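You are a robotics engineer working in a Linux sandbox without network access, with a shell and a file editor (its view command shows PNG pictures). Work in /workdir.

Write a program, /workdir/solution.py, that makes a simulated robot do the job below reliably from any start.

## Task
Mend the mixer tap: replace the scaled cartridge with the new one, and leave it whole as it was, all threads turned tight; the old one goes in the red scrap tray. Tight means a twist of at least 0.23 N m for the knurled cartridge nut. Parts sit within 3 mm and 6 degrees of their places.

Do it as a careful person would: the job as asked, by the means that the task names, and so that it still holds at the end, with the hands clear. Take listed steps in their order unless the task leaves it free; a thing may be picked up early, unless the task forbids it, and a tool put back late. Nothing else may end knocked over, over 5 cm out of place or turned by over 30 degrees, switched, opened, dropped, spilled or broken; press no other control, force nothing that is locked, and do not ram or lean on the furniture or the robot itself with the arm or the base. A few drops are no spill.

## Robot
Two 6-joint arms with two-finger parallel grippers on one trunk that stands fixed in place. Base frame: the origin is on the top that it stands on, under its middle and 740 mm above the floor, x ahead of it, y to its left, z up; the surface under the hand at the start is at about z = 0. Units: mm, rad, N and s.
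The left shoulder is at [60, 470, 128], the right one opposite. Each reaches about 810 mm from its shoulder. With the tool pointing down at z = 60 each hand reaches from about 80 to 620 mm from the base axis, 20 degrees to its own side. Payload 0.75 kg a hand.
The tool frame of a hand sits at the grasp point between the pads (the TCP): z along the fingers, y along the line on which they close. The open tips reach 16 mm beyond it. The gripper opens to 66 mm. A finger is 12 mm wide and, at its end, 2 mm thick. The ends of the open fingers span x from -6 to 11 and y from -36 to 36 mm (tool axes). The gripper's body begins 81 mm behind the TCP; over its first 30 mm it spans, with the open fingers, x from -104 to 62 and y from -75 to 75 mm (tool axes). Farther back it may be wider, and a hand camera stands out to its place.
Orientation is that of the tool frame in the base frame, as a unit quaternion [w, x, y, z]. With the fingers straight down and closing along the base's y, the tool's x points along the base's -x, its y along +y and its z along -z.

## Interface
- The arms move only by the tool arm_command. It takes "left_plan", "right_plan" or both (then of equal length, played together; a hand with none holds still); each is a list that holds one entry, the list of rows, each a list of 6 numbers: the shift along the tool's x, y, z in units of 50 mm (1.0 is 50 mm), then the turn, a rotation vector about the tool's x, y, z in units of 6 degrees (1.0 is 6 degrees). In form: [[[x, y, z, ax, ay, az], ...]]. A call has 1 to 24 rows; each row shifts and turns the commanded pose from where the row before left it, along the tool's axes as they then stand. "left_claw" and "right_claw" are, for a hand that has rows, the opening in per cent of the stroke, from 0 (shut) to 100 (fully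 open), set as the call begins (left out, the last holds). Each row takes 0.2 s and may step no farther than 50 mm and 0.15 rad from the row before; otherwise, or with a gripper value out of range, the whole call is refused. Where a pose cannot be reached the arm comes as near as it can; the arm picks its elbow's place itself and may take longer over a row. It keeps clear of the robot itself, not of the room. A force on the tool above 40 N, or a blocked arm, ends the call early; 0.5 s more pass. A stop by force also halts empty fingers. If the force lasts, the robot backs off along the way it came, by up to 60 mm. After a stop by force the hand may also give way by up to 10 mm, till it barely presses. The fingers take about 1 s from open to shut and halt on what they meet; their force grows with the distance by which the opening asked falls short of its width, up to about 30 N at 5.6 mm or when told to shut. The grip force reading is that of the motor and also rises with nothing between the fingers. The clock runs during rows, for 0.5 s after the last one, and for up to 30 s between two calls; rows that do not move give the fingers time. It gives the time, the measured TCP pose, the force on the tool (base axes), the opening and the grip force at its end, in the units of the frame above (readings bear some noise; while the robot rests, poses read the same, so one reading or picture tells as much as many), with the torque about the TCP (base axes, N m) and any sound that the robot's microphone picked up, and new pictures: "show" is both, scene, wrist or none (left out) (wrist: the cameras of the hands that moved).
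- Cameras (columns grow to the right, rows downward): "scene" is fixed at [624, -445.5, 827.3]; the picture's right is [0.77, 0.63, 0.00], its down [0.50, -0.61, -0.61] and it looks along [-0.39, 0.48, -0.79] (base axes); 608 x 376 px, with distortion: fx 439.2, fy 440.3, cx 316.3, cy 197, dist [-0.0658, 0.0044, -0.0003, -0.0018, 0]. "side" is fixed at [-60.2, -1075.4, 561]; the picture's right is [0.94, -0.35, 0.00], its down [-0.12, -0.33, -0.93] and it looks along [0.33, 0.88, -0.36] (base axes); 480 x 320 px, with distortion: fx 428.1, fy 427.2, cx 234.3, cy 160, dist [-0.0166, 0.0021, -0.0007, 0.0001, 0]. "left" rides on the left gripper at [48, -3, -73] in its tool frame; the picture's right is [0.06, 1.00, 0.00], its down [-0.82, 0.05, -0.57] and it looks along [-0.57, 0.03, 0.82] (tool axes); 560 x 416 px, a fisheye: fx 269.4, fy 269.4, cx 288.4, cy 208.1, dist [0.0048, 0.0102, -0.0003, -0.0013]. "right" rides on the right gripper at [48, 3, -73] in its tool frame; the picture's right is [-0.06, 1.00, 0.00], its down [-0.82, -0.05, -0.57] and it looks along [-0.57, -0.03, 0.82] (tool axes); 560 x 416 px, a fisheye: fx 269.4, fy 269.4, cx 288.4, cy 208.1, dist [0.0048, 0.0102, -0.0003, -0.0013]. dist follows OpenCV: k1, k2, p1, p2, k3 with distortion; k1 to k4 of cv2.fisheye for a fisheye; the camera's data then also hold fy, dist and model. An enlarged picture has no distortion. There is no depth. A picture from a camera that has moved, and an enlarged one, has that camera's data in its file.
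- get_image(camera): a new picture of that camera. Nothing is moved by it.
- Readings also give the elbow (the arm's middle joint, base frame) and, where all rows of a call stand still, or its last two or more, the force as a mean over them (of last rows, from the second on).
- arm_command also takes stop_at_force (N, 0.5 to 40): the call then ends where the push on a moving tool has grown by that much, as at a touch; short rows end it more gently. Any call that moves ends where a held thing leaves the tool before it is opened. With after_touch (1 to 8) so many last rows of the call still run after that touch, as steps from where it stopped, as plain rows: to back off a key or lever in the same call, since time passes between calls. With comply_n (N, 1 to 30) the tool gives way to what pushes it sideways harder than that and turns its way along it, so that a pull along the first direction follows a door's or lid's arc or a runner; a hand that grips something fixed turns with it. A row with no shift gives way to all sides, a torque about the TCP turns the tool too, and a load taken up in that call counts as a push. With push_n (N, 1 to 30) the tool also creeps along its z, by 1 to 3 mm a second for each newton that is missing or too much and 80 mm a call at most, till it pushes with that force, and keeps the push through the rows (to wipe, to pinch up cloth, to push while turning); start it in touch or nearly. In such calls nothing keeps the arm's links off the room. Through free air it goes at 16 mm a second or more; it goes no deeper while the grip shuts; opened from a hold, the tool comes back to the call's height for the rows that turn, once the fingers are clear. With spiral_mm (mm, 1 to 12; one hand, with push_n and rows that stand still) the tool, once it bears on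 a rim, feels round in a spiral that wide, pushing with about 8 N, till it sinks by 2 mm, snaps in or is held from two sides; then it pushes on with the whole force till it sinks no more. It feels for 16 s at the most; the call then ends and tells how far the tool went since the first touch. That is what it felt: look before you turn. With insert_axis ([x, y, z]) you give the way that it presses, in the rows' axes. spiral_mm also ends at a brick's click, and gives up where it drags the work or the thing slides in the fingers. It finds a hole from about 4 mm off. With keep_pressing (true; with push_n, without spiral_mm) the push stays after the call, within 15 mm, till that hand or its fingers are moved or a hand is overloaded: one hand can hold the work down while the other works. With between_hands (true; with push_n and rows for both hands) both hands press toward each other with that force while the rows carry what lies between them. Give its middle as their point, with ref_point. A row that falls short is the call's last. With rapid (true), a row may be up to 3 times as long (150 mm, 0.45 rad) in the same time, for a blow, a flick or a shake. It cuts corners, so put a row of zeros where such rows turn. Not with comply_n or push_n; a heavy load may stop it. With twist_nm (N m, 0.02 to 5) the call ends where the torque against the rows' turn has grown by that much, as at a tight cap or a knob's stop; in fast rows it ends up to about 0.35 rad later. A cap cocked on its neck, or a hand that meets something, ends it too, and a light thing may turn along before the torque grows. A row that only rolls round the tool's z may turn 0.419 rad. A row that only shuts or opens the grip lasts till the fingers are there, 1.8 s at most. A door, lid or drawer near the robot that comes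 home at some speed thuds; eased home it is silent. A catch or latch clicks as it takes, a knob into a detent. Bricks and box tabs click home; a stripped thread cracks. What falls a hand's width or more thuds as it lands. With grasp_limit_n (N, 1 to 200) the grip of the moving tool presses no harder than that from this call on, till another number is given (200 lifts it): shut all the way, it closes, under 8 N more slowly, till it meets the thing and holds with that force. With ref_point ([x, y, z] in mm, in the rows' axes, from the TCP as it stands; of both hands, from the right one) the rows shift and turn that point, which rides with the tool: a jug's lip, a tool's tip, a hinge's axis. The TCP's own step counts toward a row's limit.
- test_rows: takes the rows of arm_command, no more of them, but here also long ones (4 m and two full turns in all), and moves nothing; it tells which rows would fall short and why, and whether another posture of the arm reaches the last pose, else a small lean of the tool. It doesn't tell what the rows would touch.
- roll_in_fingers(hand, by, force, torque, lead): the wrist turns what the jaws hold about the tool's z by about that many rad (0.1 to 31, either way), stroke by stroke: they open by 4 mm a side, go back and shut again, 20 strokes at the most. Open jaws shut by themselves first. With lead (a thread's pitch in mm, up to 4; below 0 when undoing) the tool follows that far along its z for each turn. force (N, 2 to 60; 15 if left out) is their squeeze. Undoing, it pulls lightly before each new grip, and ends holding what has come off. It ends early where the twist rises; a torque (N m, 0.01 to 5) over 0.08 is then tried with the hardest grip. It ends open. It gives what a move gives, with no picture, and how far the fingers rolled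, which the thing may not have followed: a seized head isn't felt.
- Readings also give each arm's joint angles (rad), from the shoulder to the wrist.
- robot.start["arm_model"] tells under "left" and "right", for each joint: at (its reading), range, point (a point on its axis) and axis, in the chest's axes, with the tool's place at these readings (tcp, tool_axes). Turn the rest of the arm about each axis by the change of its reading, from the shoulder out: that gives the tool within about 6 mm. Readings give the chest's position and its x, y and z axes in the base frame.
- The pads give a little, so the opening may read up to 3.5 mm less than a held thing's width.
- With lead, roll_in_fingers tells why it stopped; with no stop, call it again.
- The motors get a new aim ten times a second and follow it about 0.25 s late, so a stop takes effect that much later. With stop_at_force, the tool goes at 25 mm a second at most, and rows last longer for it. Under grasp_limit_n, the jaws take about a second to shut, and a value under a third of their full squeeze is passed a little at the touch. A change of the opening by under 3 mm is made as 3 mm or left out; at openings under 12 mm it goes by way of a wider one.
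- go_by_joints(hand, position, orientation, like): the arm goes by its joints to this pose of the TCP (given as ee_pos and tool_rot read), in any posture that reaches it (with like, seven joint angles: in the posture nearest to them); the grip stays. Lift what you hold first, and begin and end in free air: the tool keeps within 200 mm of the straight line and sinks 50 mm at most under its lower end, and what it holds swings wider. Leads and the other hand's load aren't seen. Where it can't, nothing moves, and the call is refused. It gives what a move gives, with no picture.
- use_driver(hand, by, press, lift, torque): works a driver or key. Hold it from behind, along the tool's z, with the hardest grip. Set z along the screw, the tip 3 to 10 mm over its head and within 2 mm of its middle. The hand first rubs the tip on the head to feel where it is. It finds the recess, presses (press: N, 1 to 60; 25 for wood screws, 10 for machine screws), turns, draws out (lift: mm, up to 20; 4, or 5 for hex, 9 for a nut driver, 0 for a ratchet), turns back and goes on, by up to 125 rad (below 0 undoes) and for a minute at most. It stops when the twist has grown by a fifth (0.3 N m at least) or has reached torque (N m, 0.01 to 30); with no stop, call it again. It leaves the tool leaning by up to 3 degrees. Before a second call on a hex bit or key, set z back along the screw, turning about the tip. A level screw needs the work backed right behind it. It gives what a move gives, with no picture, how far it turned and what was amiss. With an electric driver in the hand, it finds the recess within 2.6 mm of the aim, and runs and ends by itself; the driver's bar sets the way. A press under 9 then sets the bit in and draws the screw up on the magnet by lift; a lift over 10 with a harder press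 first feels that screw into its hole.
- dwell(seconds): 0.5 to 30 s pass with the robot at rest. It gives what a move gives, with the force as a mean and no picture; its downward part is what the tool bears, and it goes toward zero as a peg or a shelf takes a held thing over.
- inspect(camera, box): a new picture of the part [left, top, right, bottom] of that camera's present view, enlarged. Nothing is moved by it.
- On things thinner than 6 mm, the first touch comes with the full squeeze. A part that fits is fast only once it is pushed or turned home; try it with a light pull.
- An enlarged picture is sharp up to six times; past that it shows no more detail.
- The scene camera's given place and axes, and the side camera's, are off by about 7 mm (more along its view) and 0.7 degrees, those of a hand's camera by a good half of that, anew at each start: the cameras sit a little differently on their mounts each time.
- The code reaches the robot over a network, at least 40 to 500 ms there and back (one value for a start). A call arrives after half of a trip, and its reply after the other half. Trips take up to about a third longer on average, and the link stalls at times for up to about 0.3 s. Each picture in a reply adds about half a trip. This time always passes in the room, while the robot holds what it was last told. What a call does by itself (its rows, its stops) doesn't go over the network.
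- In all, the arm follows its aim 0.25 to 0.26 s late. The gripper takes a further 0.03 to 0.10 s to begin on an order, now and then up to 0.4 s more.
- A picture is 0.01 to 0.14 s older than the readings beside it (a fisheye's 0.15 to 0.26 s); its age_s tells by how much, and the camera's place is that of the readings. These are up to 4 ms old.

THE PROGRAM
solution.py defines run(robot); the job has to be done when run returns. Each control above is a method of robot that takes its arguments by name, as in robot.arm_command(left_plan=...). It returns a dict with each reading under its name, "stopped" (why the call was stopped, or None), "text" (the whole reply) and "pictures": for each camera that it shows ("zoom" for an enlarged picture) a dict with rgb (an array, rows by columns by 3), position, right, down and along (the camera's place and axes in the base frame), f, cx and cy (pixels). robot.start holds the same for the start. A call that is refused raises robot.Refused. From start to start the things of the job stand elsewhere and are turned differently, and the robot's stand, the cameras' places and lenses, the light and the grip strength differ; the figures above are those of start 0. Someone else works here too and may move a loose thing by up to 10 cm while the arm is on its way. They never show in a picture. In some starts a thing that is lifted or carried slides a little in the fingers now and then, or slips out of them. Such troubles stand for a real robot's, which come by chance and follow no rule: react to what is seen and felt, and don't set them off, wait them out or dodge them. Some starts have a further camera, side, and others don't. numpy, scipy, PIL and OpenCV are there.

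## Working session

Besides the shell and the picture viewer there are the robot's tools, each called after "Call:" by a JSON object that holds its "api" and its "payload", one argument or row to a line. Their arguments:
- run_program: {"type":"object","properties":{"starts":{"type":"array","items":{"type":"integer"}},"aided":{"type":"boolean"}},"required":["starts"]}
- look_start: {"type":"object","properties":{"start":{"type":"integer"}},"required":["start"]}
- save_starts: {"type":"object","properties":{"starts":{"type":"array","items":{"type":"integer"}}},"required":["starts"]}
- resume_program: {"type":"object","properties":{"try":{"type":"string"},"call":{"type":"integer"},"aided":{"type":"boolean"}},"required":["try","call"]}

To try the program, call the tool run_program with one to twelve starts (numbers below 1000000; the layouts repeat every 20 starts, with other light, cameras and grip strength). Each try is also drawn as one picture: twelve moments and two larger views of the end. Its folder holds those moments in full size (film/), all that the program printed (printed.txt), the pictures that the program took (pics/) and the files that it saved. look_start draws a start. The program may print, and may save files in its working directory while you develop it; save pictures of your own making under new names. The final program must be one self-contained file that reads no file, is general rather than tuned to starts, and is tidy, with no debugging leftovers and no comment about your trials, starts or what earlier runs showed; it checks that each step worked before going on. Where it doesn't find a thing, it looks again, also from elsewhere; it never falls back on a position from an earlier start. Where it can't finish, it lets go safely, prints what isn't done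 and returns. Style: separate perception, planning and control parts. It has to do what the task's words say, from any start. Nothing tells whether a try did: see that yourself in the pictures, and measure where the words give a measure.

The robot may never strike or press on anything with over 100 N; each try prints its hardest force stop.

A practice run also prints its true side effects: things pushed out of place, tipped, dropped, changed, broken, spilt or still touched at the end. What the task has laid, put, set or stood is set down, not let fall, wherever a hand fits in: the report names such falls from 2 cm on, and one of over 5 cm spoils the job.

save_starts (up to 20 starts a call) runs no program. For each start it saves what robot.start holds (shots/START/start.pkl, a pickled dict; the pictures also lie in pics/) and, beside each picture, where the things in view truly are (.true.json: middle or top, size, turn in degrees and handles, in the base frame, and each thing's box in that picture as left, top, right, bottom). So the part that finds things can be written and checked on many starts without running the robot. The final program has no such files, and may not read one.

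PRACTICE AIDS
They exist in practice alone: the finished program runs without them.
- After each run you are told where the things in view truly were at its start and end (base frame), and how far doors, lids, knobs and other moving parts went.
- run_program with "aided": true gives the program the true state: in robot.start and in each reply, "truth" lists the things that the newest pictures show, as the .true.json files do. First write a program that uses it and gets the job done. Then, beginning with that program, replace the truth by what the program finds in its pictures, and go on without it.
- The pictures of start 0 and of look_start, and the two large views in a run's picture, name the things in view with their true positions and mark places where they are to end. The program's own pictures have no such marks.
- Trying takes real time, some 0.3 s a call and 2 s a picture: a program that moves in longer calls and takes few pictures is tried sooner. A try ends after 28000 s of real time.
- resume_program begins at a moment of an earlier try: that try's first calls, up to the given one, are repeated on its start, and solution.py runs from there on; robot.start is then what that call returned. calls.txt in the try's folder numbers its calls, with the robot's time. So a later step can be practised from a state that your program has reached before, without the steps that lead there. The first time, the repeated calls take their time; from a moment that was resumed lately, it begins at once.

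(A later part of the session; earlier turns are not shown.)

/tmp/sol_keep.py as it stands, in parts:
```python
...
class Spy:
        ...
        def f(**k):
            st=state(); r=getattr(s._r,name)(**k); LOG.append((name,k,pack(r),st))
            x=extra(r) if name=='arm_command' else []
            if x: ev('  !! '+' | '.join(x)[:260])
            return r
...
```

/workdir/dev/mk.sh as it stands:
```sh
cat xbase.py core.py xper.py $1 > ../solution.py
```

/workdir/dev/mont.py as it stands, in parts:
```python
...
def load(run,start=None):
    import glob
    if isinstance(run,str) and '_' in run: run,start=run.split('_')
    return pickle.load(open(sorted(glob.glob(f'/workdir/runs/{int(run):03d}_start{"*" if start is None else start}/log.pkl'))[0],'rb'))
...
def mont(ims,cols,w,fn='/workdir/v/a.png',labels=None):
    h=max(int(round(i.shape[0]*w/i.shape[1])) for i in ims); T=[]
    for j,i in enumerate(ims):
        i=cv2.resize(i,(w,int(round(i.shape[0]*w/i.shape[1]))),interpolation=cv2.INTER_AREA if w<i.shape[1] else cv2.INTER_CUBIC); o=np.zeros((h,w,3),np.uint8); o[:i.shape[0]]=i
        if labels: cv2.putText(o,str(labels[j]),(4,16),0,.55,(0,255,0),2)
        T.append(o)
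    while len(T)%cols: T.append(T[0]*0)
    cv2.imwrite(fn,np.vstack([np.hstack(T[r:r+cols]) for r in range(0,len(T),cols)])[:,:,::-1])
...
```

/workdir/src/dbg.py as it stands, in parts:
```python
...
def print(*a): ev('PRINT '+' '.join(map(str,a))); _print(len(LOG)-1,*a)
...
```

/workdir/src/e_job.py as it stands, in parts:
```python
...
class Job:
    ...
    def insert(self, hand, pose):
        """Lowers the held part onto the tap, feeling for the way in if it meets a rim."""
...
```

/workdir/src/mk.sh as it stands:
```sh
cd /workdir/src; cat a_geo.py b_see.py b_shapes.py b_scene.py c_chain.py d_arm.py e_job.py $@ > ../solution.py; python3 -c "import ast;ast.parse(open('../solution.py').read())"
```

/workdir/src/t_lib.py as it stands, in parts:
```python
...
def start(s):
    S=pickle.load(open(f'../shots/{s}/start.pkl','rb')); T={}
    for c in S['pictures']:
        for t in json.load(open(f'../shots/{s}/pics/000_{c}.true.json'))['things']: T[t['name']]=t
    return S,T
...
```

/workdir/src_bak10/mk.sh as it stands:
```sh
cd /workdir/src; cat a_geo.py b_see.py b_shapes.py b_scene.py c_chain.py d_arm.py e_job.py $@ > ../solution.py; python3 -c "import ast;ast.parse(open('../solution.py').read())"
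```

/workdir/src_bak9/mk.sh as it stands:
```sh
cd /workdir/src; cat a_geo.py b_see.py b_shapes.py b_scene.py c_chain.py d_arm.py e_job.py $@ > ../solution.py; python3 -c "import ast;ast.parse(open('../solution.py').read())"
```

```bash
cd /workdir/runs; awk '$1>=160 && $1<=186' 079_start243/trace.txt | grep -v "locate" | cut -c1-175; echo; awk '$1>=386 && $1<=400' 079_start243/trace.txt | grep -v "locate" | cut -c1-175
```

```text
161     take_bearings(camera) bearings True [  0.7   0.7 135.1] tap [ 1.1 -0.   0. ] y0 t0.0
161     measure nut 0.80 [  1.2  -0.1 111.2] y0 t0.0 d[ 0.1 -0.1  0.2  0.   0.   0. ]
161     creep [  0.8   0.2 135.7] True: 0.4/-0/0.8
162     set_fingers(0) -> 39.3 at [  0.6   0.6 135.4]
163   roll(5.4,0.25) q6 2.692 Tz -0.05 at [  1.3   0.7 136.1]
163   grip_nut(left hand,-2.7,0.5)
164     set_fingers(54) -> 54.3 at [  1.3   0.7 136.1]
165     roll(-5.4,0.4) q6 -2.692 Tz -0.02 at [  1.1   1.3 134.7]
168     take_bearings(camera) bearings True [  1.1   1.2 134.6] tap [ 1.2 -0.   0. ] y0 t0.0
168     measure nut 0.84 [  1.2  -0.1 112.4] y0 t0.0 d[ 0. -0.  0.  0.  0.  0.]
174     creep [  0.8   0.3 136.9] True: 1.0/-2/0.9 1.0/-2/1.0 0.6/-2/1.0 1.0/-1/1.2 1.0/-0/1.3 0.8/1/1.4 1.0/0/1.6
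175     set_fingers(0) -> 39.3 at [ -0.    1.  137.1]
176   roll(5.4,0.25) q6 2.701 Tz 0.02 at [  6.    5.9 138.2]
177   set_fingers(66) -> 66.0 at [  1.    2.7 138.6]
178   roll(-2.71,0.4) q6 0.010 Tz 0.02 at [  1.5   2.2 139.3]
181   creep [  1.5   2.2 164.3] True: 0.0/-25/0.0 0.2/-13/0.5 0.7/-3/0.6 0.6/0/0.2
181 move(nut)
181   pick(nut)
181     approach(left hand,nut,w39 z[ 0.  0. -1.])
182       travel(left hand,[  2.7  -2.6 200.5],64.4) miss [ 2.1  0.7 -1.2  0.4  0.1  0.2] q [1.09 0.49 0.95 0.05 1.75 0.14]
185       follow_tap(camera)
185         measure tap 0.73 [7.1 6.2 0. ] y6 t0.0 d[-1.  -0.2  0.   0.   0.   0.5]
185       = [7.1 6.2 0. ] y6 t0.0
185       take_bearings(camera) bearings True [  1.1  -7.  201.6] tap [6.9 1.6 0. ] y6 t0.0
185       measure nut 0.90 [  7.    1.6 113. ] y6 t0.3 d[ 0.1  0.   0.   0.1 -0.3 -0. ]

386     take_bearings(camera) bearings True [  7.3   7.3 128.9] tap [6.9 4.8 0. ] y6 t0.0
386     measure nut 0.87 [  7.1   4.8 110.3] y6 t0.0 d[ 0.2 -0.1  0.1  0.   0.   0. ]
390     creep [  7.1   5.3 134.8] True: 2.0/-6/0.5 0.8/1/0.1 0.9/1/0.1 0.9/1/0.1 1.3/1/0.5
391     set_fingers(0) -> 39.5 at [  7.5   7.7 135.6]
392   bear(-2) [  7.5   7.8 135.6] F6
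394   roll(-5.4,0.12) q6 -2.699 Tz 0.08 at [  7.3   8.9 134.4]
394   roll(0,0.03) q6 -2.699 Tz 0.08 at [  7.3   8.9 134.4]
394   grip_nut(left hand,2.7,0.5)
395     set_fingers(54) -> 54.3 at [  7.2   8.8 134.4]
396     roll(5.41,0.4) q6 2.689 Tz -0.04 at [  5.8   8.5 134.7]
399     follow_tap(camera)
399       measure tap 0.85 [9. 7. 0.] y8 t0.0 d[0.8 0.7 0.  0.  0.  0.9]
399     = [9. 7. 0.] y8 t0.0
399     take_bearings(camera) bearings True [  6.    8.5 134.4] tap [8.8 7.6 0. ] y8 t0.0
399     measure nut 0.81 [  9.    7.6 109. ] y8 t0.0 d[ 0.2 -0.   0.3  0.   0.   0. ]
```

```bash
cd /workdir/src; sh mk.sh; cp ../solution.py ../final_v11.py; rm -rf ../src_bak11; cp -r . ../src_bak11; cd ..; md5sum solution.py final_v11.py; wc -l solution.py; awk 'length>120' solution.py | wc -l; grep -n -i "truth\|pickle\|open(\|debug\|trial" solution.py; diff final_v10.py final_v11.py
```

```text
e5579d31def400130e6d8a0910ae1754  solution.py
e5579d31def400130e6d8a0910ae1754  final_v11.py
1648 solution.py
0
683,684c683,684
<         before, mm = thing.pose, 1 / np.linalg.norm(place - camera.placed[:3, 3])
<         foot, poses = np.r_[place[:2], self.floor(place)], []
---
>         before, distance = thing.pose, np.linalg.norm(place - camera.placed[:3, 3])
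>         mm, foot, poses = 1 / distance, np.r_[place[:2], self.floor(place)], []
695c695,696
<         if self.best_of(camera, [view], thing, poses, [2, 2, 0, 0, 0, 2], FOUND + 0.1):
---
>         afar = isinstance(thing, Part) and distance > 320  # a part that looks small matches stray edges more easily
>         if self.best_of(camera, [view], thing, poses, [2, 2, 0, 0, 0, 2], FOUND + (0.3 if afar else 0.1)):
725c726,731
<         self.offsets, self.rest = np.zeros(6), np.zeros(6)
---
>         self.base, self.offsets, self.rest = base, np.zeros(6), np.zeros(6)
> 
>     def mast_room(self, points):
>         """How far these points stay from the robot's mast, which stands between the arms and leans back."""
>         x, y, z = carry(inverse(self.base), points).T
>         return np.hypot(x + 0.3 * z, y).min() - 45
830a837
>     room = min(room, hand.chain.mast_room(points))
1036a1044,1045
>         if self.load and opening is None and reply[self.side + "_finger_force"] < 5:
>             self.set_fingers(0)  # a stop by force halts emptied fingers, so their opening alone would not tell
1258c1267,1269
<         raise Fatal(f"the {thing.name} is nowhere to be seen")
---
>         thing.pose = scene.tap.pose
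>         if thing is scene.tray or not any(self.seek_on_tap(hand, thing) for hand in hands):
>             raise Fatal(f"the {thing.name} is nowhere to be seen")
```

Call:
{"api": "run_program", "payload": {
  "starts": [253,254,255,256,257,258,259,260,261,262,263,264]
}}

```text
start 253: the program ran to its end; ended at 825 s after 528 calls; force stops 0; side effects: none; picture: runs/080_start253/film.png
truly, at the start (base frame, mm): new cartridge middle [410.0, 56.0, 38.0], turned 136.0 degrees; cartridge cover middle [320.0, 30.0, 124.0], turned -90.0 degrees; mixer lever middle [291.0, 30.0, 156.0], turned -90.0 degrees; mixer scrap top [255.0, -175.0, 13.0], turned -90.0 degrees; basin mixer tap middle [292.0, 30.0, 63.0], turned -90.0 degrees; red scrap tray middle [255.0, -175.0, 20.0], turned -90.0 degrees; grey work board middle [310.0, 30.0, 11.0], turned -90.0 degrees; tap leaflet middle [581.0, 38.0, 133.0], turned -90.0 degrees
truly, at the end (base frame, mm): new cartridge middle [320.0, 31.0, 130.0], turned 0.0 degrees; cartridge cover middle [320.0, 30.0, 124.0], turned -90.0 degrees; mixer lever middle [291.0, 31.0, 156.0], turned -90.0 degrees; scaled cartridge middle [255.0, -174.0, 42.0], turned -120.0 degrees; mixer scrap top [255.0, -175.0, 13.0], turned -90.0 degrees; red scrap tray middle [255.0, -175.0, 20.0], turned -90.0 degrees
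The tap is mended.

start 254: the program ran to its end; ended at 932 s after 550 calls; force stops 0; side effects: none; picture: runs/080_start254/film.png
truly, at the start (base frame, mm): new cartridge middle [196.0, 178.0, 38.0], turned -100.0 degrees; cartridge cover middle [220.0, -20.0, 124.0], turned -90.0 degrees; mixer lever middle [191.0, -20.0, 156.0], turned -90.0 degrees; mixer scrap top [155.0, -225.0, 13.0], turned -90.0 degrees; basin mixer tap middle [192.0, -20.0, 63.0], turned -90.0 degrees; tap leaflet middle [481.0, 21.0, 133.0], turned -91.0 degrees; grey work board middle [210.0, -20.0, 11.0], turned -90.0 degrees; red scrap tray middle [155.0, -225.0, 20.0], turned -90.0 degrees
truly, at the end (base frame, mm): new cartridge middle [221.0, -21.0, 130.0], turned 179.0 degrees; cartridge cover middle [221.0, -20.0, 124.0], turned -91.0 degrees; knurled cartridge nut middle [221.0, -21.0, 121.0], turned 144.0 degrees; mixer lever middle [192.0, -20.0, 156.0], turned -93.0 degrees; scaled cartridge middle [155.0, -225.0, 42.0], turned 120.0 degrees; mixer scrap top [155.0, -225.0, 13.0], turned -90.0 degrees; red scrap tray middle [155.0, -225.0, 20.0], turned -90.0 degrees
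The tap is mended.

start 255: the program ran to its end; ended at 730 s after 507 calls; force stops 0; side effects: none; picture: runs/080_start255/film.png
truly, at the start (base frame, mm): new cartridge middle [415.0, -1.0, 38.0], turned 121.0 degrees; cartridge cover middle [320.0, 30.0, 124.0], turned -90.0 degrees; mixer lever middle [291.0, 30.0, 156.0], turned -90.0 degrees; mixer scrap top [255.0, -175.0, 13.0], turned -90.0 degrees; basin mixer tap middle [292.0, 30.0, 63.0], turned -90.0 degrees; red scrap tray middle [255.0, -175.0, 20.0], turned -90.0 degrees; grey work board middle [310.0, 30.0, 11.0], turned -90.0 degrees; tap leaflet middle [585.0, 49.0, 133.0], turned -92.0 degrees
truly, at the end (base frame, mm): new cartridge middle [320.0, 30.0, 130.0], turned 180.0 degrees; cartridge cover middle [320.0, 31.0, 124.0], turned -90.0 degrees; mixer lever middle [291.0, 31.0, 156.0], turned -91.0 degrees; scaled cartridge middle [253.0, -174.0, 42.0], turned -120.0 degrees; mixer scrap top [255.0, -175.0, 13.0], turned -90.0 degrees; red scrap tray middle [255.0, -175.0, 20.0], turned -90.0 degrees
The tap is mended.

start 256: the program ran to its end; ended at 590 s after 352 calls; force stops 0; side effects: none; picture: runs/080_start256/film.png
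truly, at the start (base frame, mm): new cartridge middle [317.0, 202.0, 38.0], turned -78.0 degrees; cartridge cover middle [320.0, 30.0, 124.0], turned -90.0 degrees; mixer lever middle [291.0, 30.0, 156.0], turned -90.0 degrees; mixer scrap top [255.0, -175.0, 13.0], turned -90.0 degrees; basin mixer tap middle [292.0, 30.0, 63.0], turned -90.0 degrees; red scrap tray middle [255.0, -175.0, 20.0], turned -90.0 degrees; grey work board middle [310.0, 30.0, 11.0], turned -90.0 degrees; tap leaflet middle [591.0, 32.0, 133.0], turned -90.0 degrees
truly, at the end (base frame, mm): new cartridge middle [317.0, 202.0, 38.0], turned -78.0 degrees; cartridge cover middle [220.0, 189.0, 26.0], turned -87.0 degrees; mixer lever middle [330.0, 292.0, 20.0], turned -92.0 degrees; scaled cartridge middle [320.0, 31.0, 130.0], turned -90.0 degrees; mixer scrap top [255.0, -175.0, 13.0], turned -90.0 degrees; red scrap tray middle [255.0, -175.0, 20.0], turned -90.0 degrees
Trouble: the nut slipped out of the fingers
Trouble: the nut is not where its thread would have it
Trouble: the nut is not where its thread would have it
Trouble: the nut is not where its thread would have it
Trouble: the nut is not where its thread would have it
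Trouble: the nut is not where its thread would have it
Trouble: the nut is not where its thread would have it
Trouble: the nut is not where its thread would have it
Giving up: too many tries. Not done: taking the nut off, scrapping the old cartridge, fitting the new cartridge, putting the nut on, tightening the nut, putting the cover on, putting the lever on, pressing the lever home

start 257: the program ran to its end; ended at 919 s after 543 calls; force stops 0; side effects: none; picture: runs/080_start257/film.png
truly, at the start (base frame, mm): new cartridge middle [338.0, 257.0, 38.0], turned 165.0 degrees; cartridge cover middle [320.0, 80.0, 124.0], turned -90.0 degrees; mixer lever middle [291.0, 80.0, 156.0], turned -90.0 degrees; mixer scrap top [255.0, -125.0, 13.0], turned -90.0 degrees; basin mixer tap middle [292.0, 80.0, 63.0], turned -90.0 degrees; grey work board middle [310.0, 80.0, 11.0], turned -90.0 degrees; tap leaflet middle [598.0, 111.0, 133.0], turned -91.0 degrees; red scrap tray middle [255.0, -125.0, 20.0], turned -90.0 degrees
truly, at the end (base frame, mm): new cartridge middle [321.0, 79.0, 130.0], turned 88.0 degrees; cartridge cover middle [321.0, 79.0, 124.0], turned -90.0 degrees; mixer lever middle [292.0, 80.0, 156.0], turned -91.0 degrees; scaled cartridge middle [259.0, -123.0, 42.0], turned -55.0 degrees; mixer scrap top [255.0, -125.0, 13.0], turned -90.0 degrees; red scrap tray middle [255.0, -125.0, 20.0], turned -90.0 degrees; tap leaflet middle [598.0, 111.0, 133.0], turned -91.0 degrees; basin mixer tap middle [292.0, 80.0, 63.0], turned -91.0 degrees; grey work board middle [310.0, 80.0, 11.0], turned -90.0 degrees
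The tap is mended.

start 258: the program ran to its end; ended at 917 s after 564 calls; force stops 0; side effects: none; picture: runs/080_start258/film.png
truly, at the start (base frame, mm): new cartridge middle [171.0, 96.0, 38.0], turned 135.0 degrees; cartridge cover middle [220.0, -20.0, 124.0], turned -90.0 degrees; mixer lever middle [191.0, -20.0, 156.0], turned -90.0 degrees; mixer scrap top [155.0, -225.0, 13.0], turned -90.0 degrees; basin mixer tap middle [192.0, -20.0, 63.0], turned -90.0 degrees; red scrap tray middle [155.0, -225.0, 20.0], turned -90.0 degrees; grey work board middle [210.0, -20.0, 11.0], turned -90.0 degrees; tap leaflet middle [483.0, -51.0, 133.0], turned -90.0 degrees
truly, at the end (base frame, mm): new cartridge middle [220.0, -21.0, 130.0], turned 89.0 degrees; cartridge cover middle [220.0, -21.0, 124.0], turned -90.0 degrees; mixer lever middle [191.0, -21.0, 156.0], turned -90.0 degrees; scaled cartridge middle [155.0, -227.0, 42.0], turned 30.0 degrees; mixer scrap top [155.0, -225.0, 13.0], turned -90.0 degrees; red scrap tray middle [155.0, -225.0, 20.0], turned -90.0 degrees; tap leaflet middle [483.0, -51.0, 133.0], turned -90.0 degrees
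Trouble: the new cartridge has moved
Trouble: the nut slipped out of the fingers
The tap is mended.

start 259: the program ran to its end; ended at 1002 s after 560 calls; force stops 1, the hardest at 40 N; side effects: none; picture: runs/080_start259/film.png
truly, at the start (base frame, mm): new cartridge middle [372.0, 190.0, 38.0], turned 88.0 degrees; cartridge cover middle [370.0, -20.0, 124.0], turned -90.0 degrees; mixer lever middle [341.0, -20.0, 156.0], turned -90.0 degrees; mixer scrap top [305.0, -225.0, 13.0], turned -90.0 degrees; basin mixer tap middle [342.0, -20.0, 63.0], turned -90.0 degrees; red scrap tray middle [305.0, -225.0, 20.0], turned -90.0 degrees; grey work board middle [360.0, -20.0, 11.0], turned -90.0 degrees; tap leaflet middle [633.0, -36.0, 133.0], turned -91.0 degrees
truly, at the end (base frame, mm): new cartridge middle [372.0, -20.0, 130.0], turned -92.0 degrees; cartridge cover middle [371.0, -20.0, 124.0], turned -93.0 degrees; knurled cartridge nut middle [372.0, -20.0, 121.0], turned 94.0 degrees; mixer lever middle [343.0, -19.0, 156.0], turned -92.0 degrees; scaled cartridge middle [304.0, -226.0, 42.0], turned -180.0 degrees; mixer scrap top [305.0, -225.0, 13.0], turned -90.0 degrees; red scrap tray middle [305.0, -225.0, 20.0], turned -90.0 degrees
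The tap is mended.

start 260: the program ran to its end; ended at 866 s after 537 calls; force stops 1, the hardest at 40 N; side effects: none; picture: runs/080_start260/film.png
truly, at the start (base frame, mm): new cartridge middle [387.0, 181.0, 38.0], turned 24.0 degrees; cartridge cover middle [370.0, -20.0, 124.0], turned -90.0 degrees; mixer lever middle [341.0, -20.0, 156.0], turned -90.0 degrees; mixer scrap top [305.0, -225.0, 13.0], turned -90.0 degrees; red scrap tray middle [305.0, -225.0, 20.0], turned -90.0 degrees; basin mixer tap middle [342.0, -20.0, 63.0], turned -90.0 degrees; grey work board middle [360.0, -20.0, 11.0], turned -90.0 degrees; tap leaflet middle [639.0, -6.0, 133.0], turned -90.0 degrees
truly, at the end (base frame, mm): new cartridge middle [371.0, -21.0, 130.0], turned -2.0 degrees; cartridge cover middle [372.0, -21.0, 124.0], turned -96.0 degrees; knurled cartridge nut middle [371.0, -21.0, 121.0], turned 62.0 degrees; mixer lever middle [342.0, -20.0, 156.0], turned -92.0 degrees; scaled cartridge middle [304.0, -224.0, 42.0], turned -150.0 degrees; mixer scrap top [305.0, -225.0, 13.0], turned -90.0 degrees; red scrap tray middle [305.0, -225.0, 20.0], turned -90.0 degrees; basin mixer tap middle [343.0, -21.0, 63.0], turned -92.0 degrees
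The tap is mended.

start 261: the program ran to its end; ended at 881 s after 555 calls; force stops 1, the hardest at 40 N; side effects: none; picture: runs/080_start261/film.png
truly, at the start (base frame, mm): new cartridge middle [359.0, 194.0, 38.0], turned -32.0 degrees; cartridge cover middle [320.0, 30.0, 124.0], turned -90.0 degrees; mixer lever middle [291.0, 30.0, 156.0], turned -90.0 degrees; mixer scrap top [255.0, -175.0, 13.0], turned -90.0 degrees; basin mixer tap middle [292.0, 30.0, 63.0], turned -90.0 degrees; red scrap tray middle [255.0, -175.0, 20.0], turned -90.0 degrees; grey work board middle [310.0, 30.0, 11.0], turned -90.0 degrees; tap leaflet middle [579.0, -10.0, 133.0], turned -90.0 degrees
truly, at the end (base frame, mm): new cartridge middle [321.0, 30.0, 130.0], turned 88.0 degrees; cartridge cover middle [321.0, 30.0, 124.0], turned -82.0 degrees; mixer lever middle [292.0, 31.0, 156.0], turned -92.0 degrees; scaled cartridge middle [248.0, -167.0, 42.0], turned -156.0 degrees; mixer scrap top [255.0, -175.0, 13.0], turned -90.0 degrees; red scrap tray middle [255.0, -175.0, 20.0], turned -90.0 degrees
Trouble: the cover is not where it was
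The tap is mended.

start 262: the program ran to its end; ended at 1023 s after 588 calls; force stops 1, the hardest at 40 N; side effects: none; picture: runs/080_start262/film.png
truly, at the start (base frame, mm): new cartridge middle [357.0, 95.0, 38.0], turned -152.0 degrees; cartridge cover middle [370.0, -20.0, 124.0], turned -90.0 degrees; mixer lever middle [341.0, -20.0, 156.0], turned -90.0 degrees; mixer scrap top [305.0, -225.0, 13.0], turned -90.0 degrees; basin mixer tap middle [342.0, -20.0, 63.0], turned -90.0 degrees; red scrap tray middle [305.0, -225.0, 20.0], turned -90.0 degrees; grey work board middle [360.0, -20.0, 11.0], turned -90.0 degrees; tap leaflet middle [612.0, -2.0, 133.0], turned -90.0 degrees
truly, at the end (base frame, mm): new cartridge middle [372.0, -19.0, 130.0], turned -88.0 degrees; cartridge cover middle [373.0, -19.0, 124.0], turned -92.0 degrees; knurled cartridge nut middle [373.0, -19.0, 121.0], turned 115.0 degrees; mixer lever middle [344.0, -19.0, 156.0], turned -90.0 degrees; scaled cartridge middle [305.0, -227.0, 42.0], turned -60.0 degrees; mixer scrap top [305.0, -225.0, 13.0], turned -90.0 degrees; red scrap tray middle [305.0, -225.0, 20.0], turned -90.0 degrees
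Trouble: the lever has shifted in the fingers
Trouble: the new cartridge has moved
Trouble: the lever slipped out of the fingers
The tap is mended.

start 263: the program ran to its end; ended at 881 s after 550 calls; force stops 0; side effects: none; picture: runs/080_start263/film.png
truly, at the start (base frame, mm): new cartridge middle [301.0, 169.0, 38.0], turned 121.0 degrees; cartridge cover middle [270.0, 30.0, 124.0], turned -90.0 degrees; mixer lever middle [241.0, 30.0, 156.0], turned -90.0 degrees; mixer scrap top [205.0, -175.0, 13.0], turned -90.0 degrees; basin mixer tap middle [242.0, 30.0, 63.0], turned -90.0 degrees; red scrap tray middle [205.0, -175.0, 20.0], turned -90.0 degrees; grey work board middle [260.0, 30.0, 11.0], turned -90.0 degrees; tap leaflet middle [523.0, -12.0, 133.0], turned -89.0 degrees
truly, at the end (base frame, mm): new cartridge middle [270.0, 31.0, 130.0], turned 91.0 degrees; cartridge cover middle [271.0, 31.0, 124.0], turned -89.0 degrees; mixer lever middle [241.0, 30.0, 156.0], turned -89.0 degrees; scaled cartridge middle [205.0, -177.0, 42.0], turned -90.0 degrees; mixer scrap top [205.0, -175.0, 13.0], turned -90.0 degrees; red scrap tray middle [205.0, -175.0, 20.0], turned -90.0 degrees
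Trouble: the lever does not sit in its place
Trouble: the lever does not come free
The tap is mended.

start 264: the program ran to its end; ended at 391 s after 259 calls; force stops 0; side effects: none; picture: runs/080_start264/film.png
truly, at the start (base frame, mm): new cartridge middle [268.0, 127.0, 38.0], turned -179.0 degrees; cartridge cover middle [270.0, -20.0, 124.0], turned -90.0 degrees; mixer lever middle [241.0, -20.0, 156.0], turned -90.0 degrees; mixer scrap top [205.0, -225.0, 13.0], turned -90.0 degrees; basin mixer tap middle [242.0, -20.0, 63.0], turned -90.0 degrees; red scrap tray middle [205.0, -225.0, 20.0], turned -90.0 degrees; grey work board middle [260.0, -20.0, 11.0], turned -90.0 degrees; tap leaflet middle [515.0, -146.0, 133.0], turned -91.0 degrees
truly, at the end (base frame, mm): new cartridge middle [268.0, 127.0, 38.0], turned -179.0 degrees; cartridge cover middle [327.0, -261.0, 26.0], turned -84.0 degrees; knurled cartridge nut middle [270.0, -14.0, 144.0], turned 96.0 degrees; mixer lever middle [200.0, 220.0, 20.0], turned -91.0 degrees; scaled cartridge middle [270.0, -21.0, 130.0], turned -91.0 degrees; mixer scrap top [205.0, -225.0, 13.0], turned -90.0 degrees; red scrap tray middle [205.0, -225.0, 20.0], turned -90.0 degrees; tap leaflet middle [515.0, -146.0, 133.0], turned -91.0 degrees
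Trouble: the nut slipped out of the fingers
Trouble: the nut is not where its thread would have it
Trouble: the nut is not where its thread would have it
Trouble: the nut is not where its thread would have it
Trouble: the nut is not where its thread would have it
Trouble: the nut is not where its thread would have it
Trouble: the nut is not where its thread would have it
Trouble: the nut is not where its thread would have it
Giving up: too many tries. Not done: taking the nut off, scrapping the old cartridge, fitting the new cartridge, putting the nut on, tightening the nut, putting the cover on, putting the lever on, pressing the lever home
```

```bash
cd /workdir/runs; for s in 256 264; do ls 080_start$s/pics/*.png | wc -l; ls 080_start$s/pics/*.png | sed 's/.*\///; s/.png//' | tail -52 | tr '\n' ' '; echo; done
```

```text
106
265_left 266_zoom 267_zoom 270_left 276_right 277_zoom 283_left 284_zoom 289_right 290_zoom 297_left 300_left 301_zoom 302_zoom 309_right 310_zoom 311_zoom 312_zoom 315_right 316_zoom 320_right 321_zoom 324_right 325_zoom 331_left 332_zoom 336_left 337_zoom 341_left 342_zoom 345_left 346_zoom 350_left 351_zoom 354_left 355_zoom 359_left 360_zoom 364_left 365_zoom 369_left 370_zoom 373_left 374_zoom 378_left 379_zoom 382_left 383_zoom 387_left 388_zoom 391_left 392_zoom 
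73
067_left 068_zoom 082_zoom 090_right 091_zoom 097_zoom 117_right 118_zoom 131_zoom 136_right 137_zoom 141_right 142_zoom 159_right 160_zoom 170_right 171_zoom 181_right 182_zoom 190_right 191_zoom 201_right 202_zoom 208_zoom 227_right 228_zoom 232_right 233_zoom 238_right 239_zoom 242_right 243_zoom 247_right 248_zoom 252_right 253_zoom 257_right 258_zoom 261_right 262_zoom 266_right 267_zoom 271_right 272_zoom 276_right 277_zoom 280_right 281_zoom 285_right 286_zoom 290_right 291_zoom 
```

View /workdir/runs/080_start264/film.png

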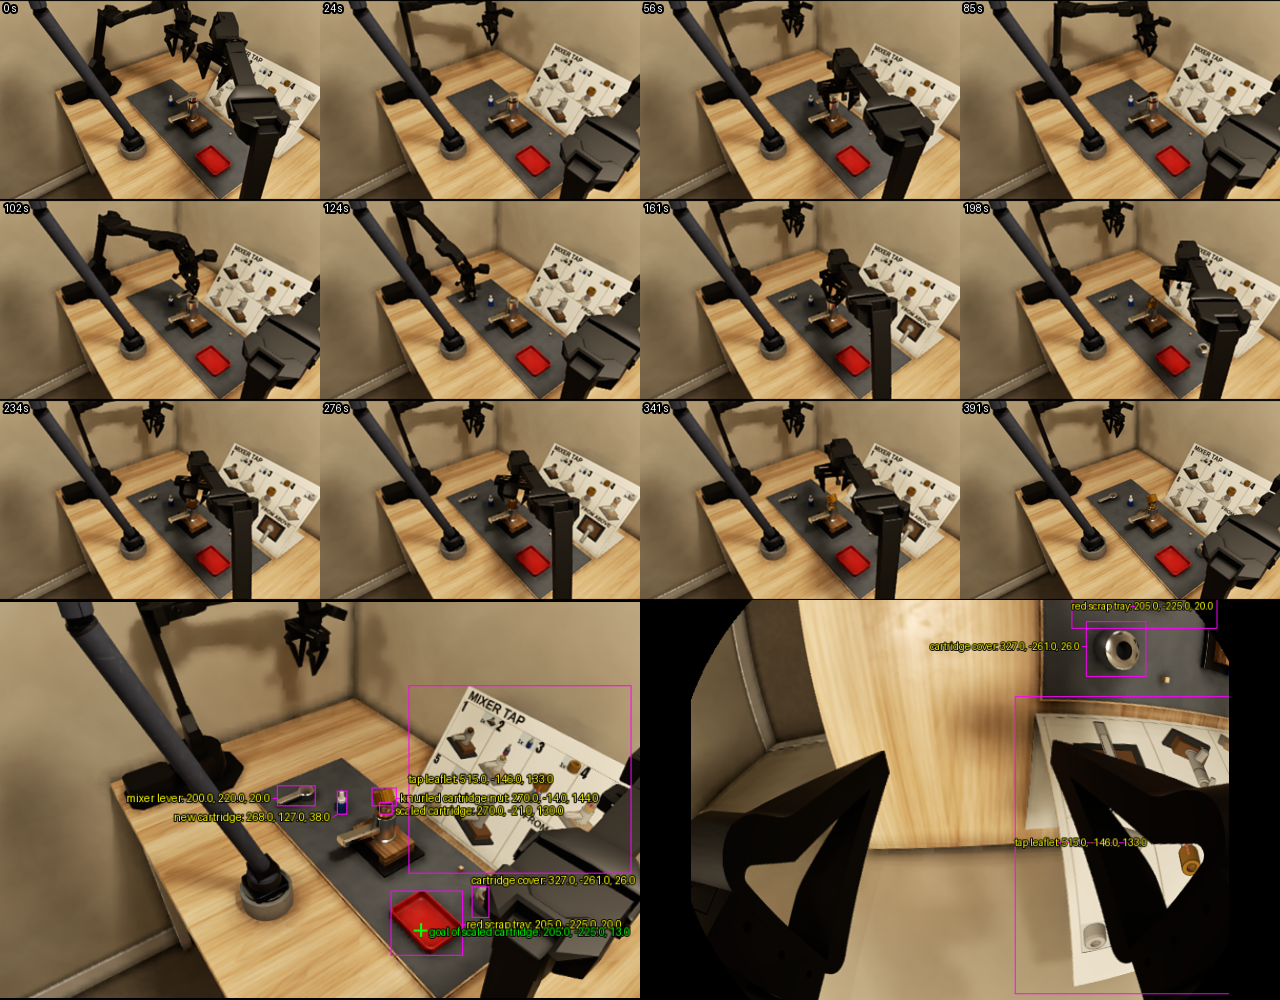

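```bash
cd /workdir/runs; python3 - <<'EOF'
import sys,cv2; sys.path.insert(0,'../dev')
from mont import mont
L=['264/208','264/228','264/233','264/239','256/267','256/277','256/290','256/325','256/332','256/337']
ims=[cv2.imread('080_start%s/pics/%s_zoom.png'%tuple(l.split('/')))[...,::-1] for l in L]
mont(ims,5,300,labels=L)
EOF
awk '$2>255 && $2<345 {printf "%s:%s:%s ", $1,$2,substr($4,1,3)}' 080_start264/calls.txt | fold -w 200
```

```text
156:255.4:arm 157:257.1:arm 158:262.1:arm 159:263.2:arm 160:266.6:arm 161:267.7:dwe 162:267.8:get 163:267.8:ins 164:269.8:arm 165:274.9:arm 166:276.2:arm 167:278.2:arm 168:279.4:arm 169:280.5:arm 170:
288.7:arm 171:289.8:dwe 172:289.9:get 173:290.0:ins 174:291.9:arm 175:293.3:arm 176:294.3:arm 177:295.5:dwe 178:295.5:ins 179:296.7:arm 180:297.7:arm 181:298.6:arm 182:300.5:arm 183:301.5:arm 184:302.
4:arm 185:303.4:arm 186:304.6:arm 187:305.7:arm 188:306.7:arm 189:307.6:arm 190:308.6:arm 191:309.6:arm 192:311.5:arm 193:313.1:arm 194:314.2:arm 195:315.4:dwe 196:315.4:get 197:315.5:ins 198:319.3:ar
m 199:321.0:arm 200:322.2:dwe 201:322.2:get 202:322.3:ins 203:323.9:arm 204:325.6:arm 205:326.8:dwe 206:326.8:get 207:326.9:ins 208:331.4:arm 209:332.6:dwe 210:332.6:get 211:332.7:ins 212:334.1:arm 21
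3:335.9:arm 214:337.1:dwe 215:337.1:get 216:337.2:ins 217:341.2:arm 218:342.3:dwe 219:342.4:get 220:342.5:ins 221:343.8:arm 
```

View /workdir/v/a.png

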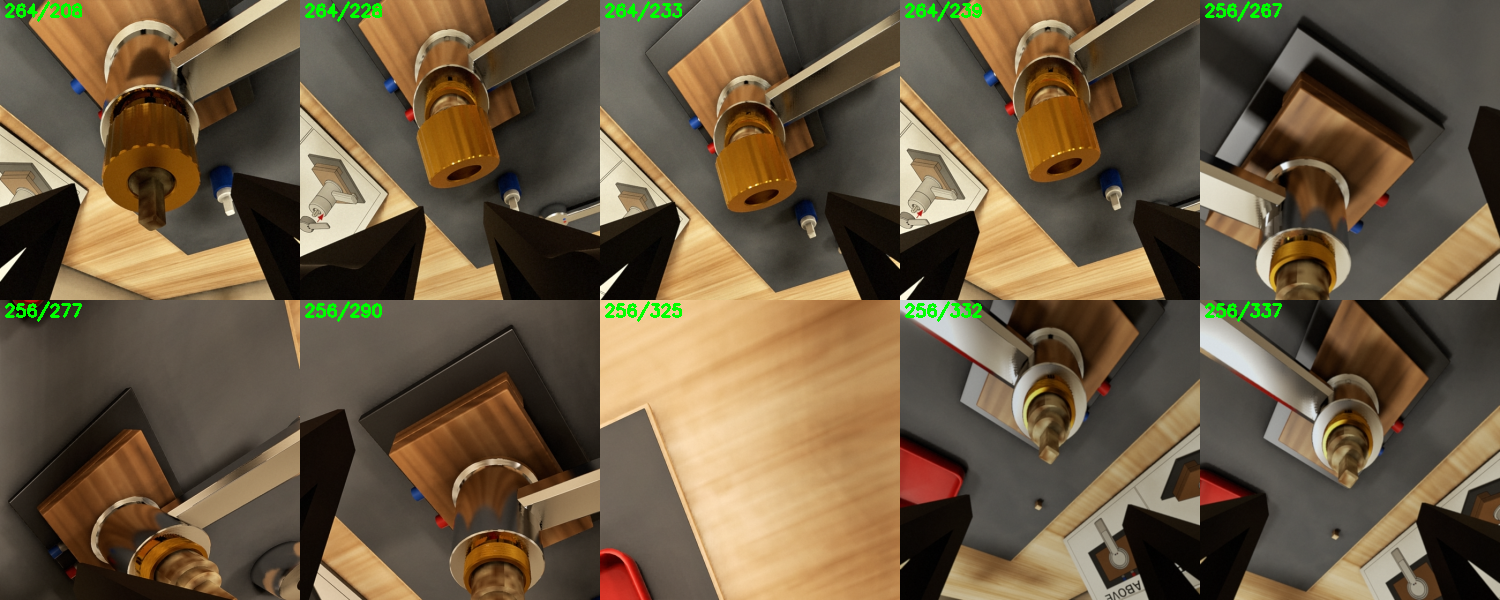

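```bash
cd /workdir/runs; ls 080_start256/pics/*.png | sed 's/.*\///; s/.png//' | awk -F_ '$1>170 && $1<330' | tr '\n' ' '; echo; ls 080_start256/film | tr '\n' ' '; python3 - <<'EOF'
import sys,cv2,glob; sys.path.insert(0,'../dev')
from mont import mont
F=[f for f in sorted(glob.glob('080_start256/pics/*.png')) if 'zoom' not in f and 200<int(f.split('/')[-1][:3])<330]
mont([cv2.imread(f)[...,::-1] for f in F[:15]],5,320,labels=[f.split('/')[-1][:-4] for f in F[:15]])
EOF
```

```text
177_left 178_zoom 186_left 187_zoom 196_left 197_zoom 212_left 213_zoom 227_left 228_zoom 232_zoom 251_left 252_zoom 256_left 257_zoom 261_left 262_zoom 265_left 266_zoom 267_zoom 270_left 276_right 277_zoom 283_left 284_zoom 289_right 290_zoom 297_left 300_left 301_zoom 302_zoom 309_right 310_zoom 311_zoom 312_zoom 315_right 316_zoom 320_right 321_zoom 324_right 325_zoom 
00_0s.png 01_32s.png 02_61s.png 03_96s.png 04_124s.png 05_155s.png 06_204s.png 07_254s.png 08_313s.png 09_392s.png 10_492s.png 11_590s.png 
```

View /workdir/v/a.png

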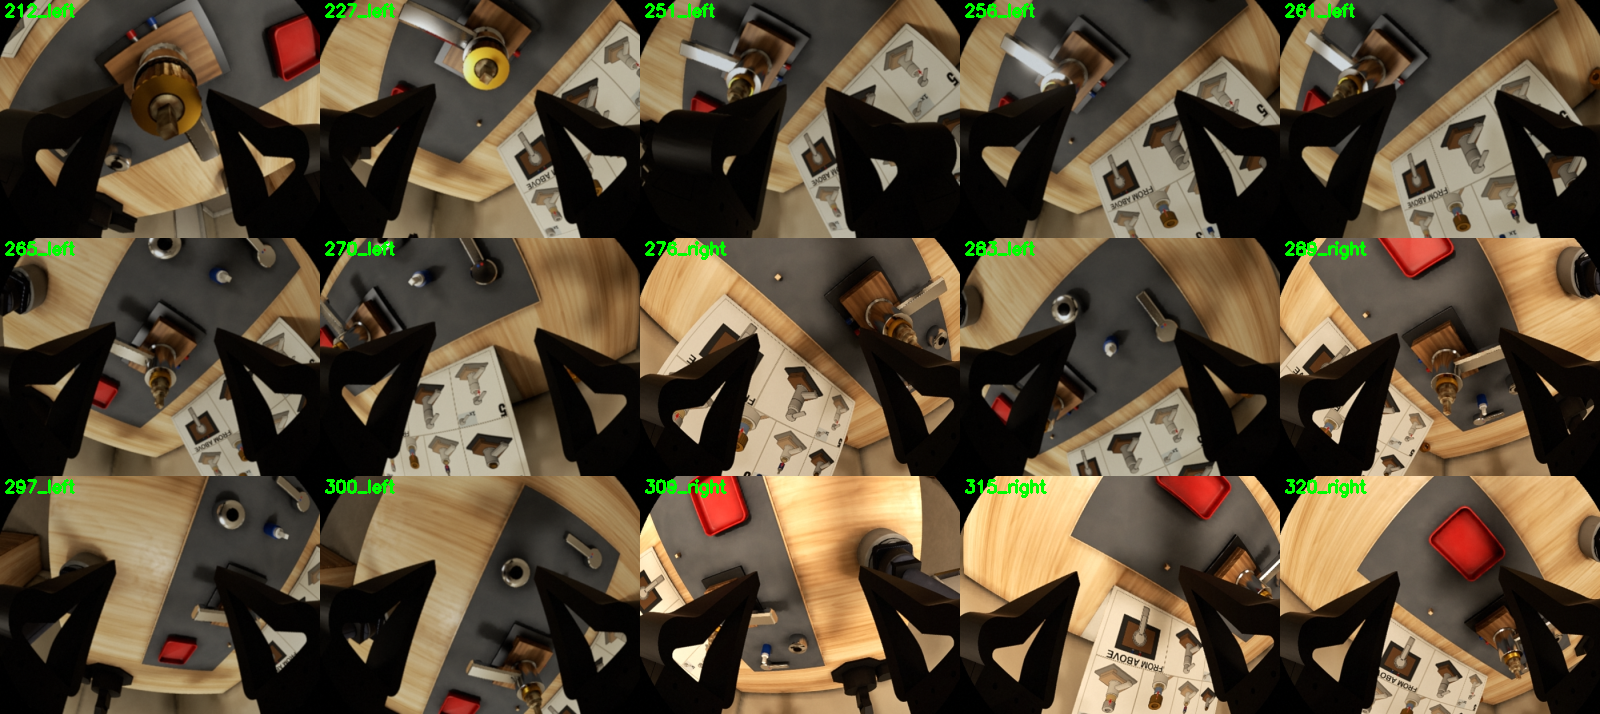

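```bash
cd /workdir/runs; python3 - <<'EOF'
import sys,cv2,glob; sys.path.insert(0,'../dev')
from mont import mont
F=['080_start256/film/11_590s.png','080_start256/pics/261_left.png','080_start256/pics/289_right.png']
mont([cv2.imread(f)[...,::-1] for f in F],3,520,labels=['end','261','289'])
EOF
cat 080_start256/pics/261_left.json | tr -d ' \n' | cut -c1-500
```

```text
{"position":[353.1,157.4,269.4],"right":[0.6711,0.7405,0.0355],"down":[0.5948,-0.5664,0.5704],"along":[0.4426,-0.3617,-0.8206],"f":269.4,"cx":288.4,"cy":208.1,"fy":269.4,"dist":[0.0048,0.0102,-0.0003,-0.0013],"model":"fisheye","age_s":0.23}
```

View /workdir/v/a.png

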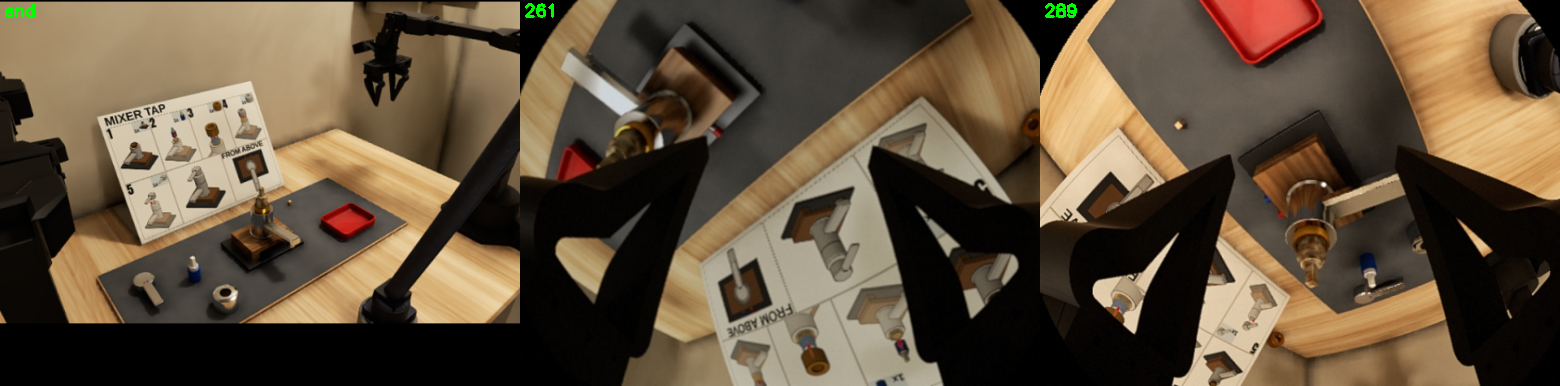

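```bash
cd /workdir/src; cat > t59.py <<'EOF'
from t_lib import *
def ray(f,uv):
    j=json.load(open(f)); K=np.array([[j['f'],0,j['cx']],[0,j['fy'],j['cy']],[0,0,1]])
    p=cv2.fisheye.undistortPoints(np.float64([[uv]]),K,np.array(j['dist']))[0,0]
    d=p[0]*np.array(j['right'])+p[1]*np.array(j['down'])+j['along']; o=np.array(j['position']); return o+d*(20-o[2])/d[2]
P='../runs/080_start256/pics/'
print(ray(P+'261_left.json',(551,135)),ray(P+'289_right.json',(255,366)))
for s in range(20):
    try: S,T=start(s)
    except Exception as e: continue
    l=T['tap leaflet']; b=T['grey work board']
    k=[v for k,v in l.items() if 'middle' in k][0]; kb=[v for k,v in b.items() if 'middle' in k][0]
    print(s,np.subtract(k,kb)[:2]-[10,0],kb[0],end=' | ')
print(l)
EOF
python3 t59.py; grep -l "Giving up" ../runs/0[4-8]*/printed.txt | while read f; do echo "$(echo $f | cut -d/ -f3): $(grep -v Giving $f | head -1 | cut -c1-60) / $(grep Giving $f | sed 's/Not done.*//' | cut -c1-70)"; done
```

```text
[650.55 400.96  20.  ] [583.1  384.61  20.  ]
043_start40: 72 DROP cover [ 104. -205.   26.] tilt 180 / 322 Giving up: the old cartridge is nowhere to be seen. 
043_start43: 73 DROP cover [81. 90. 26.] tilt 180 / 515 Giving up: too many tries. 
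043_start46: 209 DROP old cartridge [  88. -127.   22.] tilt 90 / 439 Giving up: too many tries. 
043_start50: 209 DROP old cartridge [ -8. -38.  74.] tilt 0 / 297 Giving up: too many tries. 
043_start52: 241 DROP new cartridge [ 93. 122.  22.] tilt 90 / 261 Giving up: too many tries. 
045_start41: 210 DROP old cartridge [ -6. -62.  74.] tilt 0 / 1121 Giving up: too many tries. 
045_start43: 74 DROP cover [ 83. 108.  26.] tilt 180 / 480 Giving up: too many tries. 
045_start50: 219 DROP old cartridge [-240.   77.   13.] tilt 90 / 311 Giving up: the old cartridge is nowhere to be seen. 
046_start115: Trouble: the lever slipped out of the fingers / Giving up: the lever has fallen over, and no grip can turn it back. 
052_start122: 351 Trouble: the nut is not to be seen on the tap / 380 Giving up: too many tries. 
053_start128: 319 INJECT lift / 973 Giving up: too many tries. 
060_start178: Trouble: the lever is not where it was / Giving up: too many tries. 
078_start244: 50 Trouble: the lever has shifted in the fingers / 144 Giving up: the lever is nowhere to be seen. 
080_start256: Trouble: the nut slipped out of the fingers / Giving up: too many tries. 
080_start264: Trouble: the nut slipped out of the fingers / Giving up: too many tries. Traceback (most recent call last):
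  File "/workdir/src/t59.py", line 12, in <module>
    k=[v for k,v in l.items() if 'middle' in k][0]; kb=[v for k,v in b.items() if 'middle' in k][0]
      ~~~~~~~~~~~~~~~~~~~~~~~~~~~~~~~~~~~~~~~~~^^^
IndexError: list index out of range
```

```bash
cd /workdir/src; sed -n '/^class View/,/^def any_step/p' b_see.py | head -48; sed -n '/^def search/,/^def fit/p' b_see.py; sed -n 265,275p b_see.py; cat ../runs/080_start264/pics/228_zoom.json | tr -d ' \n'; grep -c seek_on_tap ../runs/0[5-7]*/trace.txt | grep -v ':0' | cut -d/ -f3 | tr '\n' ' '
```

```text
class View:
    """One picture with its lens. Points are given in the camera's frame."""

    def __init__(self, picture):
        self.rgb = cv2.GaussianBlur(np.asarray(picture["rgb"], np.float32), (0, 0), 0.8)
        axes = np.array([picture["right"], picture["down"], picture["along"]]).T
        self.pose = frame(Rotation.from_matrix(axes).as_matrix(), picture["position"])
        self.focal = np.array([picture["f"], picture.get("fy", picture["f"])])
        self.centre = np.array([picture["cx"], picture["cy"]])
        self.fisheye = picture.get("model") == "fisheye"
        self.dist = np.asarray(picture.get("dist", np.zeros(5)), float)
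        self.size = np.array(self.rgb.shape[1::-1])
        self.usable = np.zeros(self.rgb.shape[:2], np.float32)
        self.usable[3:-3, 3:-3] = 1
        if self.fisheye:
            rows, columns = np.indices(self.usable.shape)
            self.usable[np.hypot(columns - self.centre[0], rows - self.centre[1]) > 1.07 * self.focal[0]] = 0

    def project(self, points):
        radius = np.hypot(points[..., 0], points[..., 1]) + 1e-9
        angle = np.arctan2(radius, points[..., 2])
        spread = np.minimum(angle, 1.8) if self.fisheye else np.tan(np.minimum(angle, 1.2))
        k, square = self.dist, spread ** 2
        higher = square ** 3 * (k[2] + k[3] * square) if self.fisheye else 0
        scale = spread * (1 + square * (k[0] + k[1] * square) + higher) / radius
        return points[..., :2] * scale[..., None] * self.focal + self.centre

    def sample(self, pixels, image=None):
        image = self.rgb if image is None else image
        flat = pixels.reshape(-1, 2).astype(np.float32)
        flat = np.pad(flat, ((0, 1024 - len(flat) % 1024), (0, 0))).reshape(-1, 1024, 2)
        values = cv2.remap(image, flat, None, cv2.INTER_LINEAR).reshape(-1, *image.shape[2:])
        return values[:pixels.size // 2].reshape(*pixels.shape[:-1], *image.shape[2:])

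    def shows(self, pixels):
        return self.sample(pixels, self.usable) > 0.99

    def cover(self, outlines, margin):
        """Leaves what lies within the outlines, or within this angle of them, out of all measurements."""
        corners = list(np.round(self.project(outlines)).astype(np.int32))
        cv2.fillPoly(self.usable, corners, 0)
        cv2.polylines(self.usable, corners, True, 0, int(2 * margin * self.focal[0]) + 1)


# How strongly the colours on an edge's inner and outer side speak for it.

def any_step(inner, outer):
def search(camera, view, target, things, mover, changes, reach, most=70):
    """Makes that one of the changes to the mover's pose with which the target's edges stand out most; gives its score.

    The reach is the angle from an edge at which the colours on its two sides are compared.
    """
    start, edges, width = mover.pose, visible_edges(target, camera, things), max(1.5, reach * view.focal[0])
    relative = inverse(camera.placed) @ target.placed
    mover.pose = nudged(start, changes)
    relatives = (inverse(camera.placed) @ target.placed).astype(np.float32)
    stride, scores = 1 + sum(len(edge) for edge, _ in edges) // most, np.zeros(len(changes))
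    for edge, test in edges:
        across = width * across_and_along(view.project(carry(relative, edge[::stride])))[0]
        points = np.float32(edge[::stride, 0]) @ relatives[:, :3, :3].swapaxes(1, 2) + relatives[:, None, :3, 3]
        pixels = view.project(points)
        strength = test(view.sample(pixels - across), view.sample(pixels + across))
        scores += stride * ((strength / (np.abs(strength) + 25) - 0.2) * view.shows(pixels)).sum(1)
    mover.pose = mover.pose[scores.argmax()]
    return scores.max()


def find_steps(view, pixels, reach, test):
    """The three clearest steps across each point of a projected edge: where they lie, and how far to trust them."""
    across, along = across_and_along(pixels)
    offsets = np.arange(-reach - 2, reach + 2.01, 0.5)
    track = pixels[:, :1] + offsets[:, None] * across[:, None]
    colours = sum(view.sample(track + side * along[:, None]) for side in (-1.5, 0, 1.5)) / 3
    strength = np.where(view.shows(track[:, 2:-2]), test(colours[:, :-4], colours[:, 4:]), np.inf)
    low, middle, high = (part.clip(None, 1e4) for part in (strength[:, :-2], strength[:, 1:-1], strength[:, 2:]))
    peaks = np.where((middle > low) & (middle >= high) & (middle > 4) & (middle < 1e4), middle, 0)
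    exact = offsets[3:-3] + 0.25 * (high - low) / np.maximum(2 * middle - low - high, 1e-6)
    best = np.argsort(-peaks, 1)[:, :3]
    peaks = np.take_along_axis(peaks, best, 1)
    places = (pixels[:, 0] * across).sum(1)[:, None] + np.take_along_axis(exact, best, 1)
    return across, places, peaks / (peaks + 12) * np.sqrt(peaks / (peaks[:, :1] + 1e-6))


def fit(camera, views, targets, things, spreads, reaches):
            miss, weight = misses[rows, choice], 0.3 * weights[rows, choice]
            stiffness = scaled.T @ (scaled * weight[:, None]) + np.eye(len(state))
            state = state + np.linalg.solve(stiffness, scaled.T @ (weight * miss) - state)
        apply(state)
        met = (np.abs(miss * width) < 2 * finest) & (weight > 0)
        owner = np.concatenate([np.full(len(group[2]), targets.index(group[0])) for group in groups])
        found.update({targets[i]: (met[owner == i].mean(), met[owner == i].sum()) for i in set(owner)})
    return found

{"position":[239.8,-78.1,262.5],"right":[-0.8677,0.4949,-0.0458],"down":[0.2637,0.5365,0.8017],"along":[0.4214,0.6836,-0.596],"f":438.2,"cx":286.3,"cy":477.6,"age_s":0.181}052_start128 053_start115 053_start121 053_start122 053_start128 055_start139 058_start153 062_start178 063_start198 065_start205 074_start226 
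```

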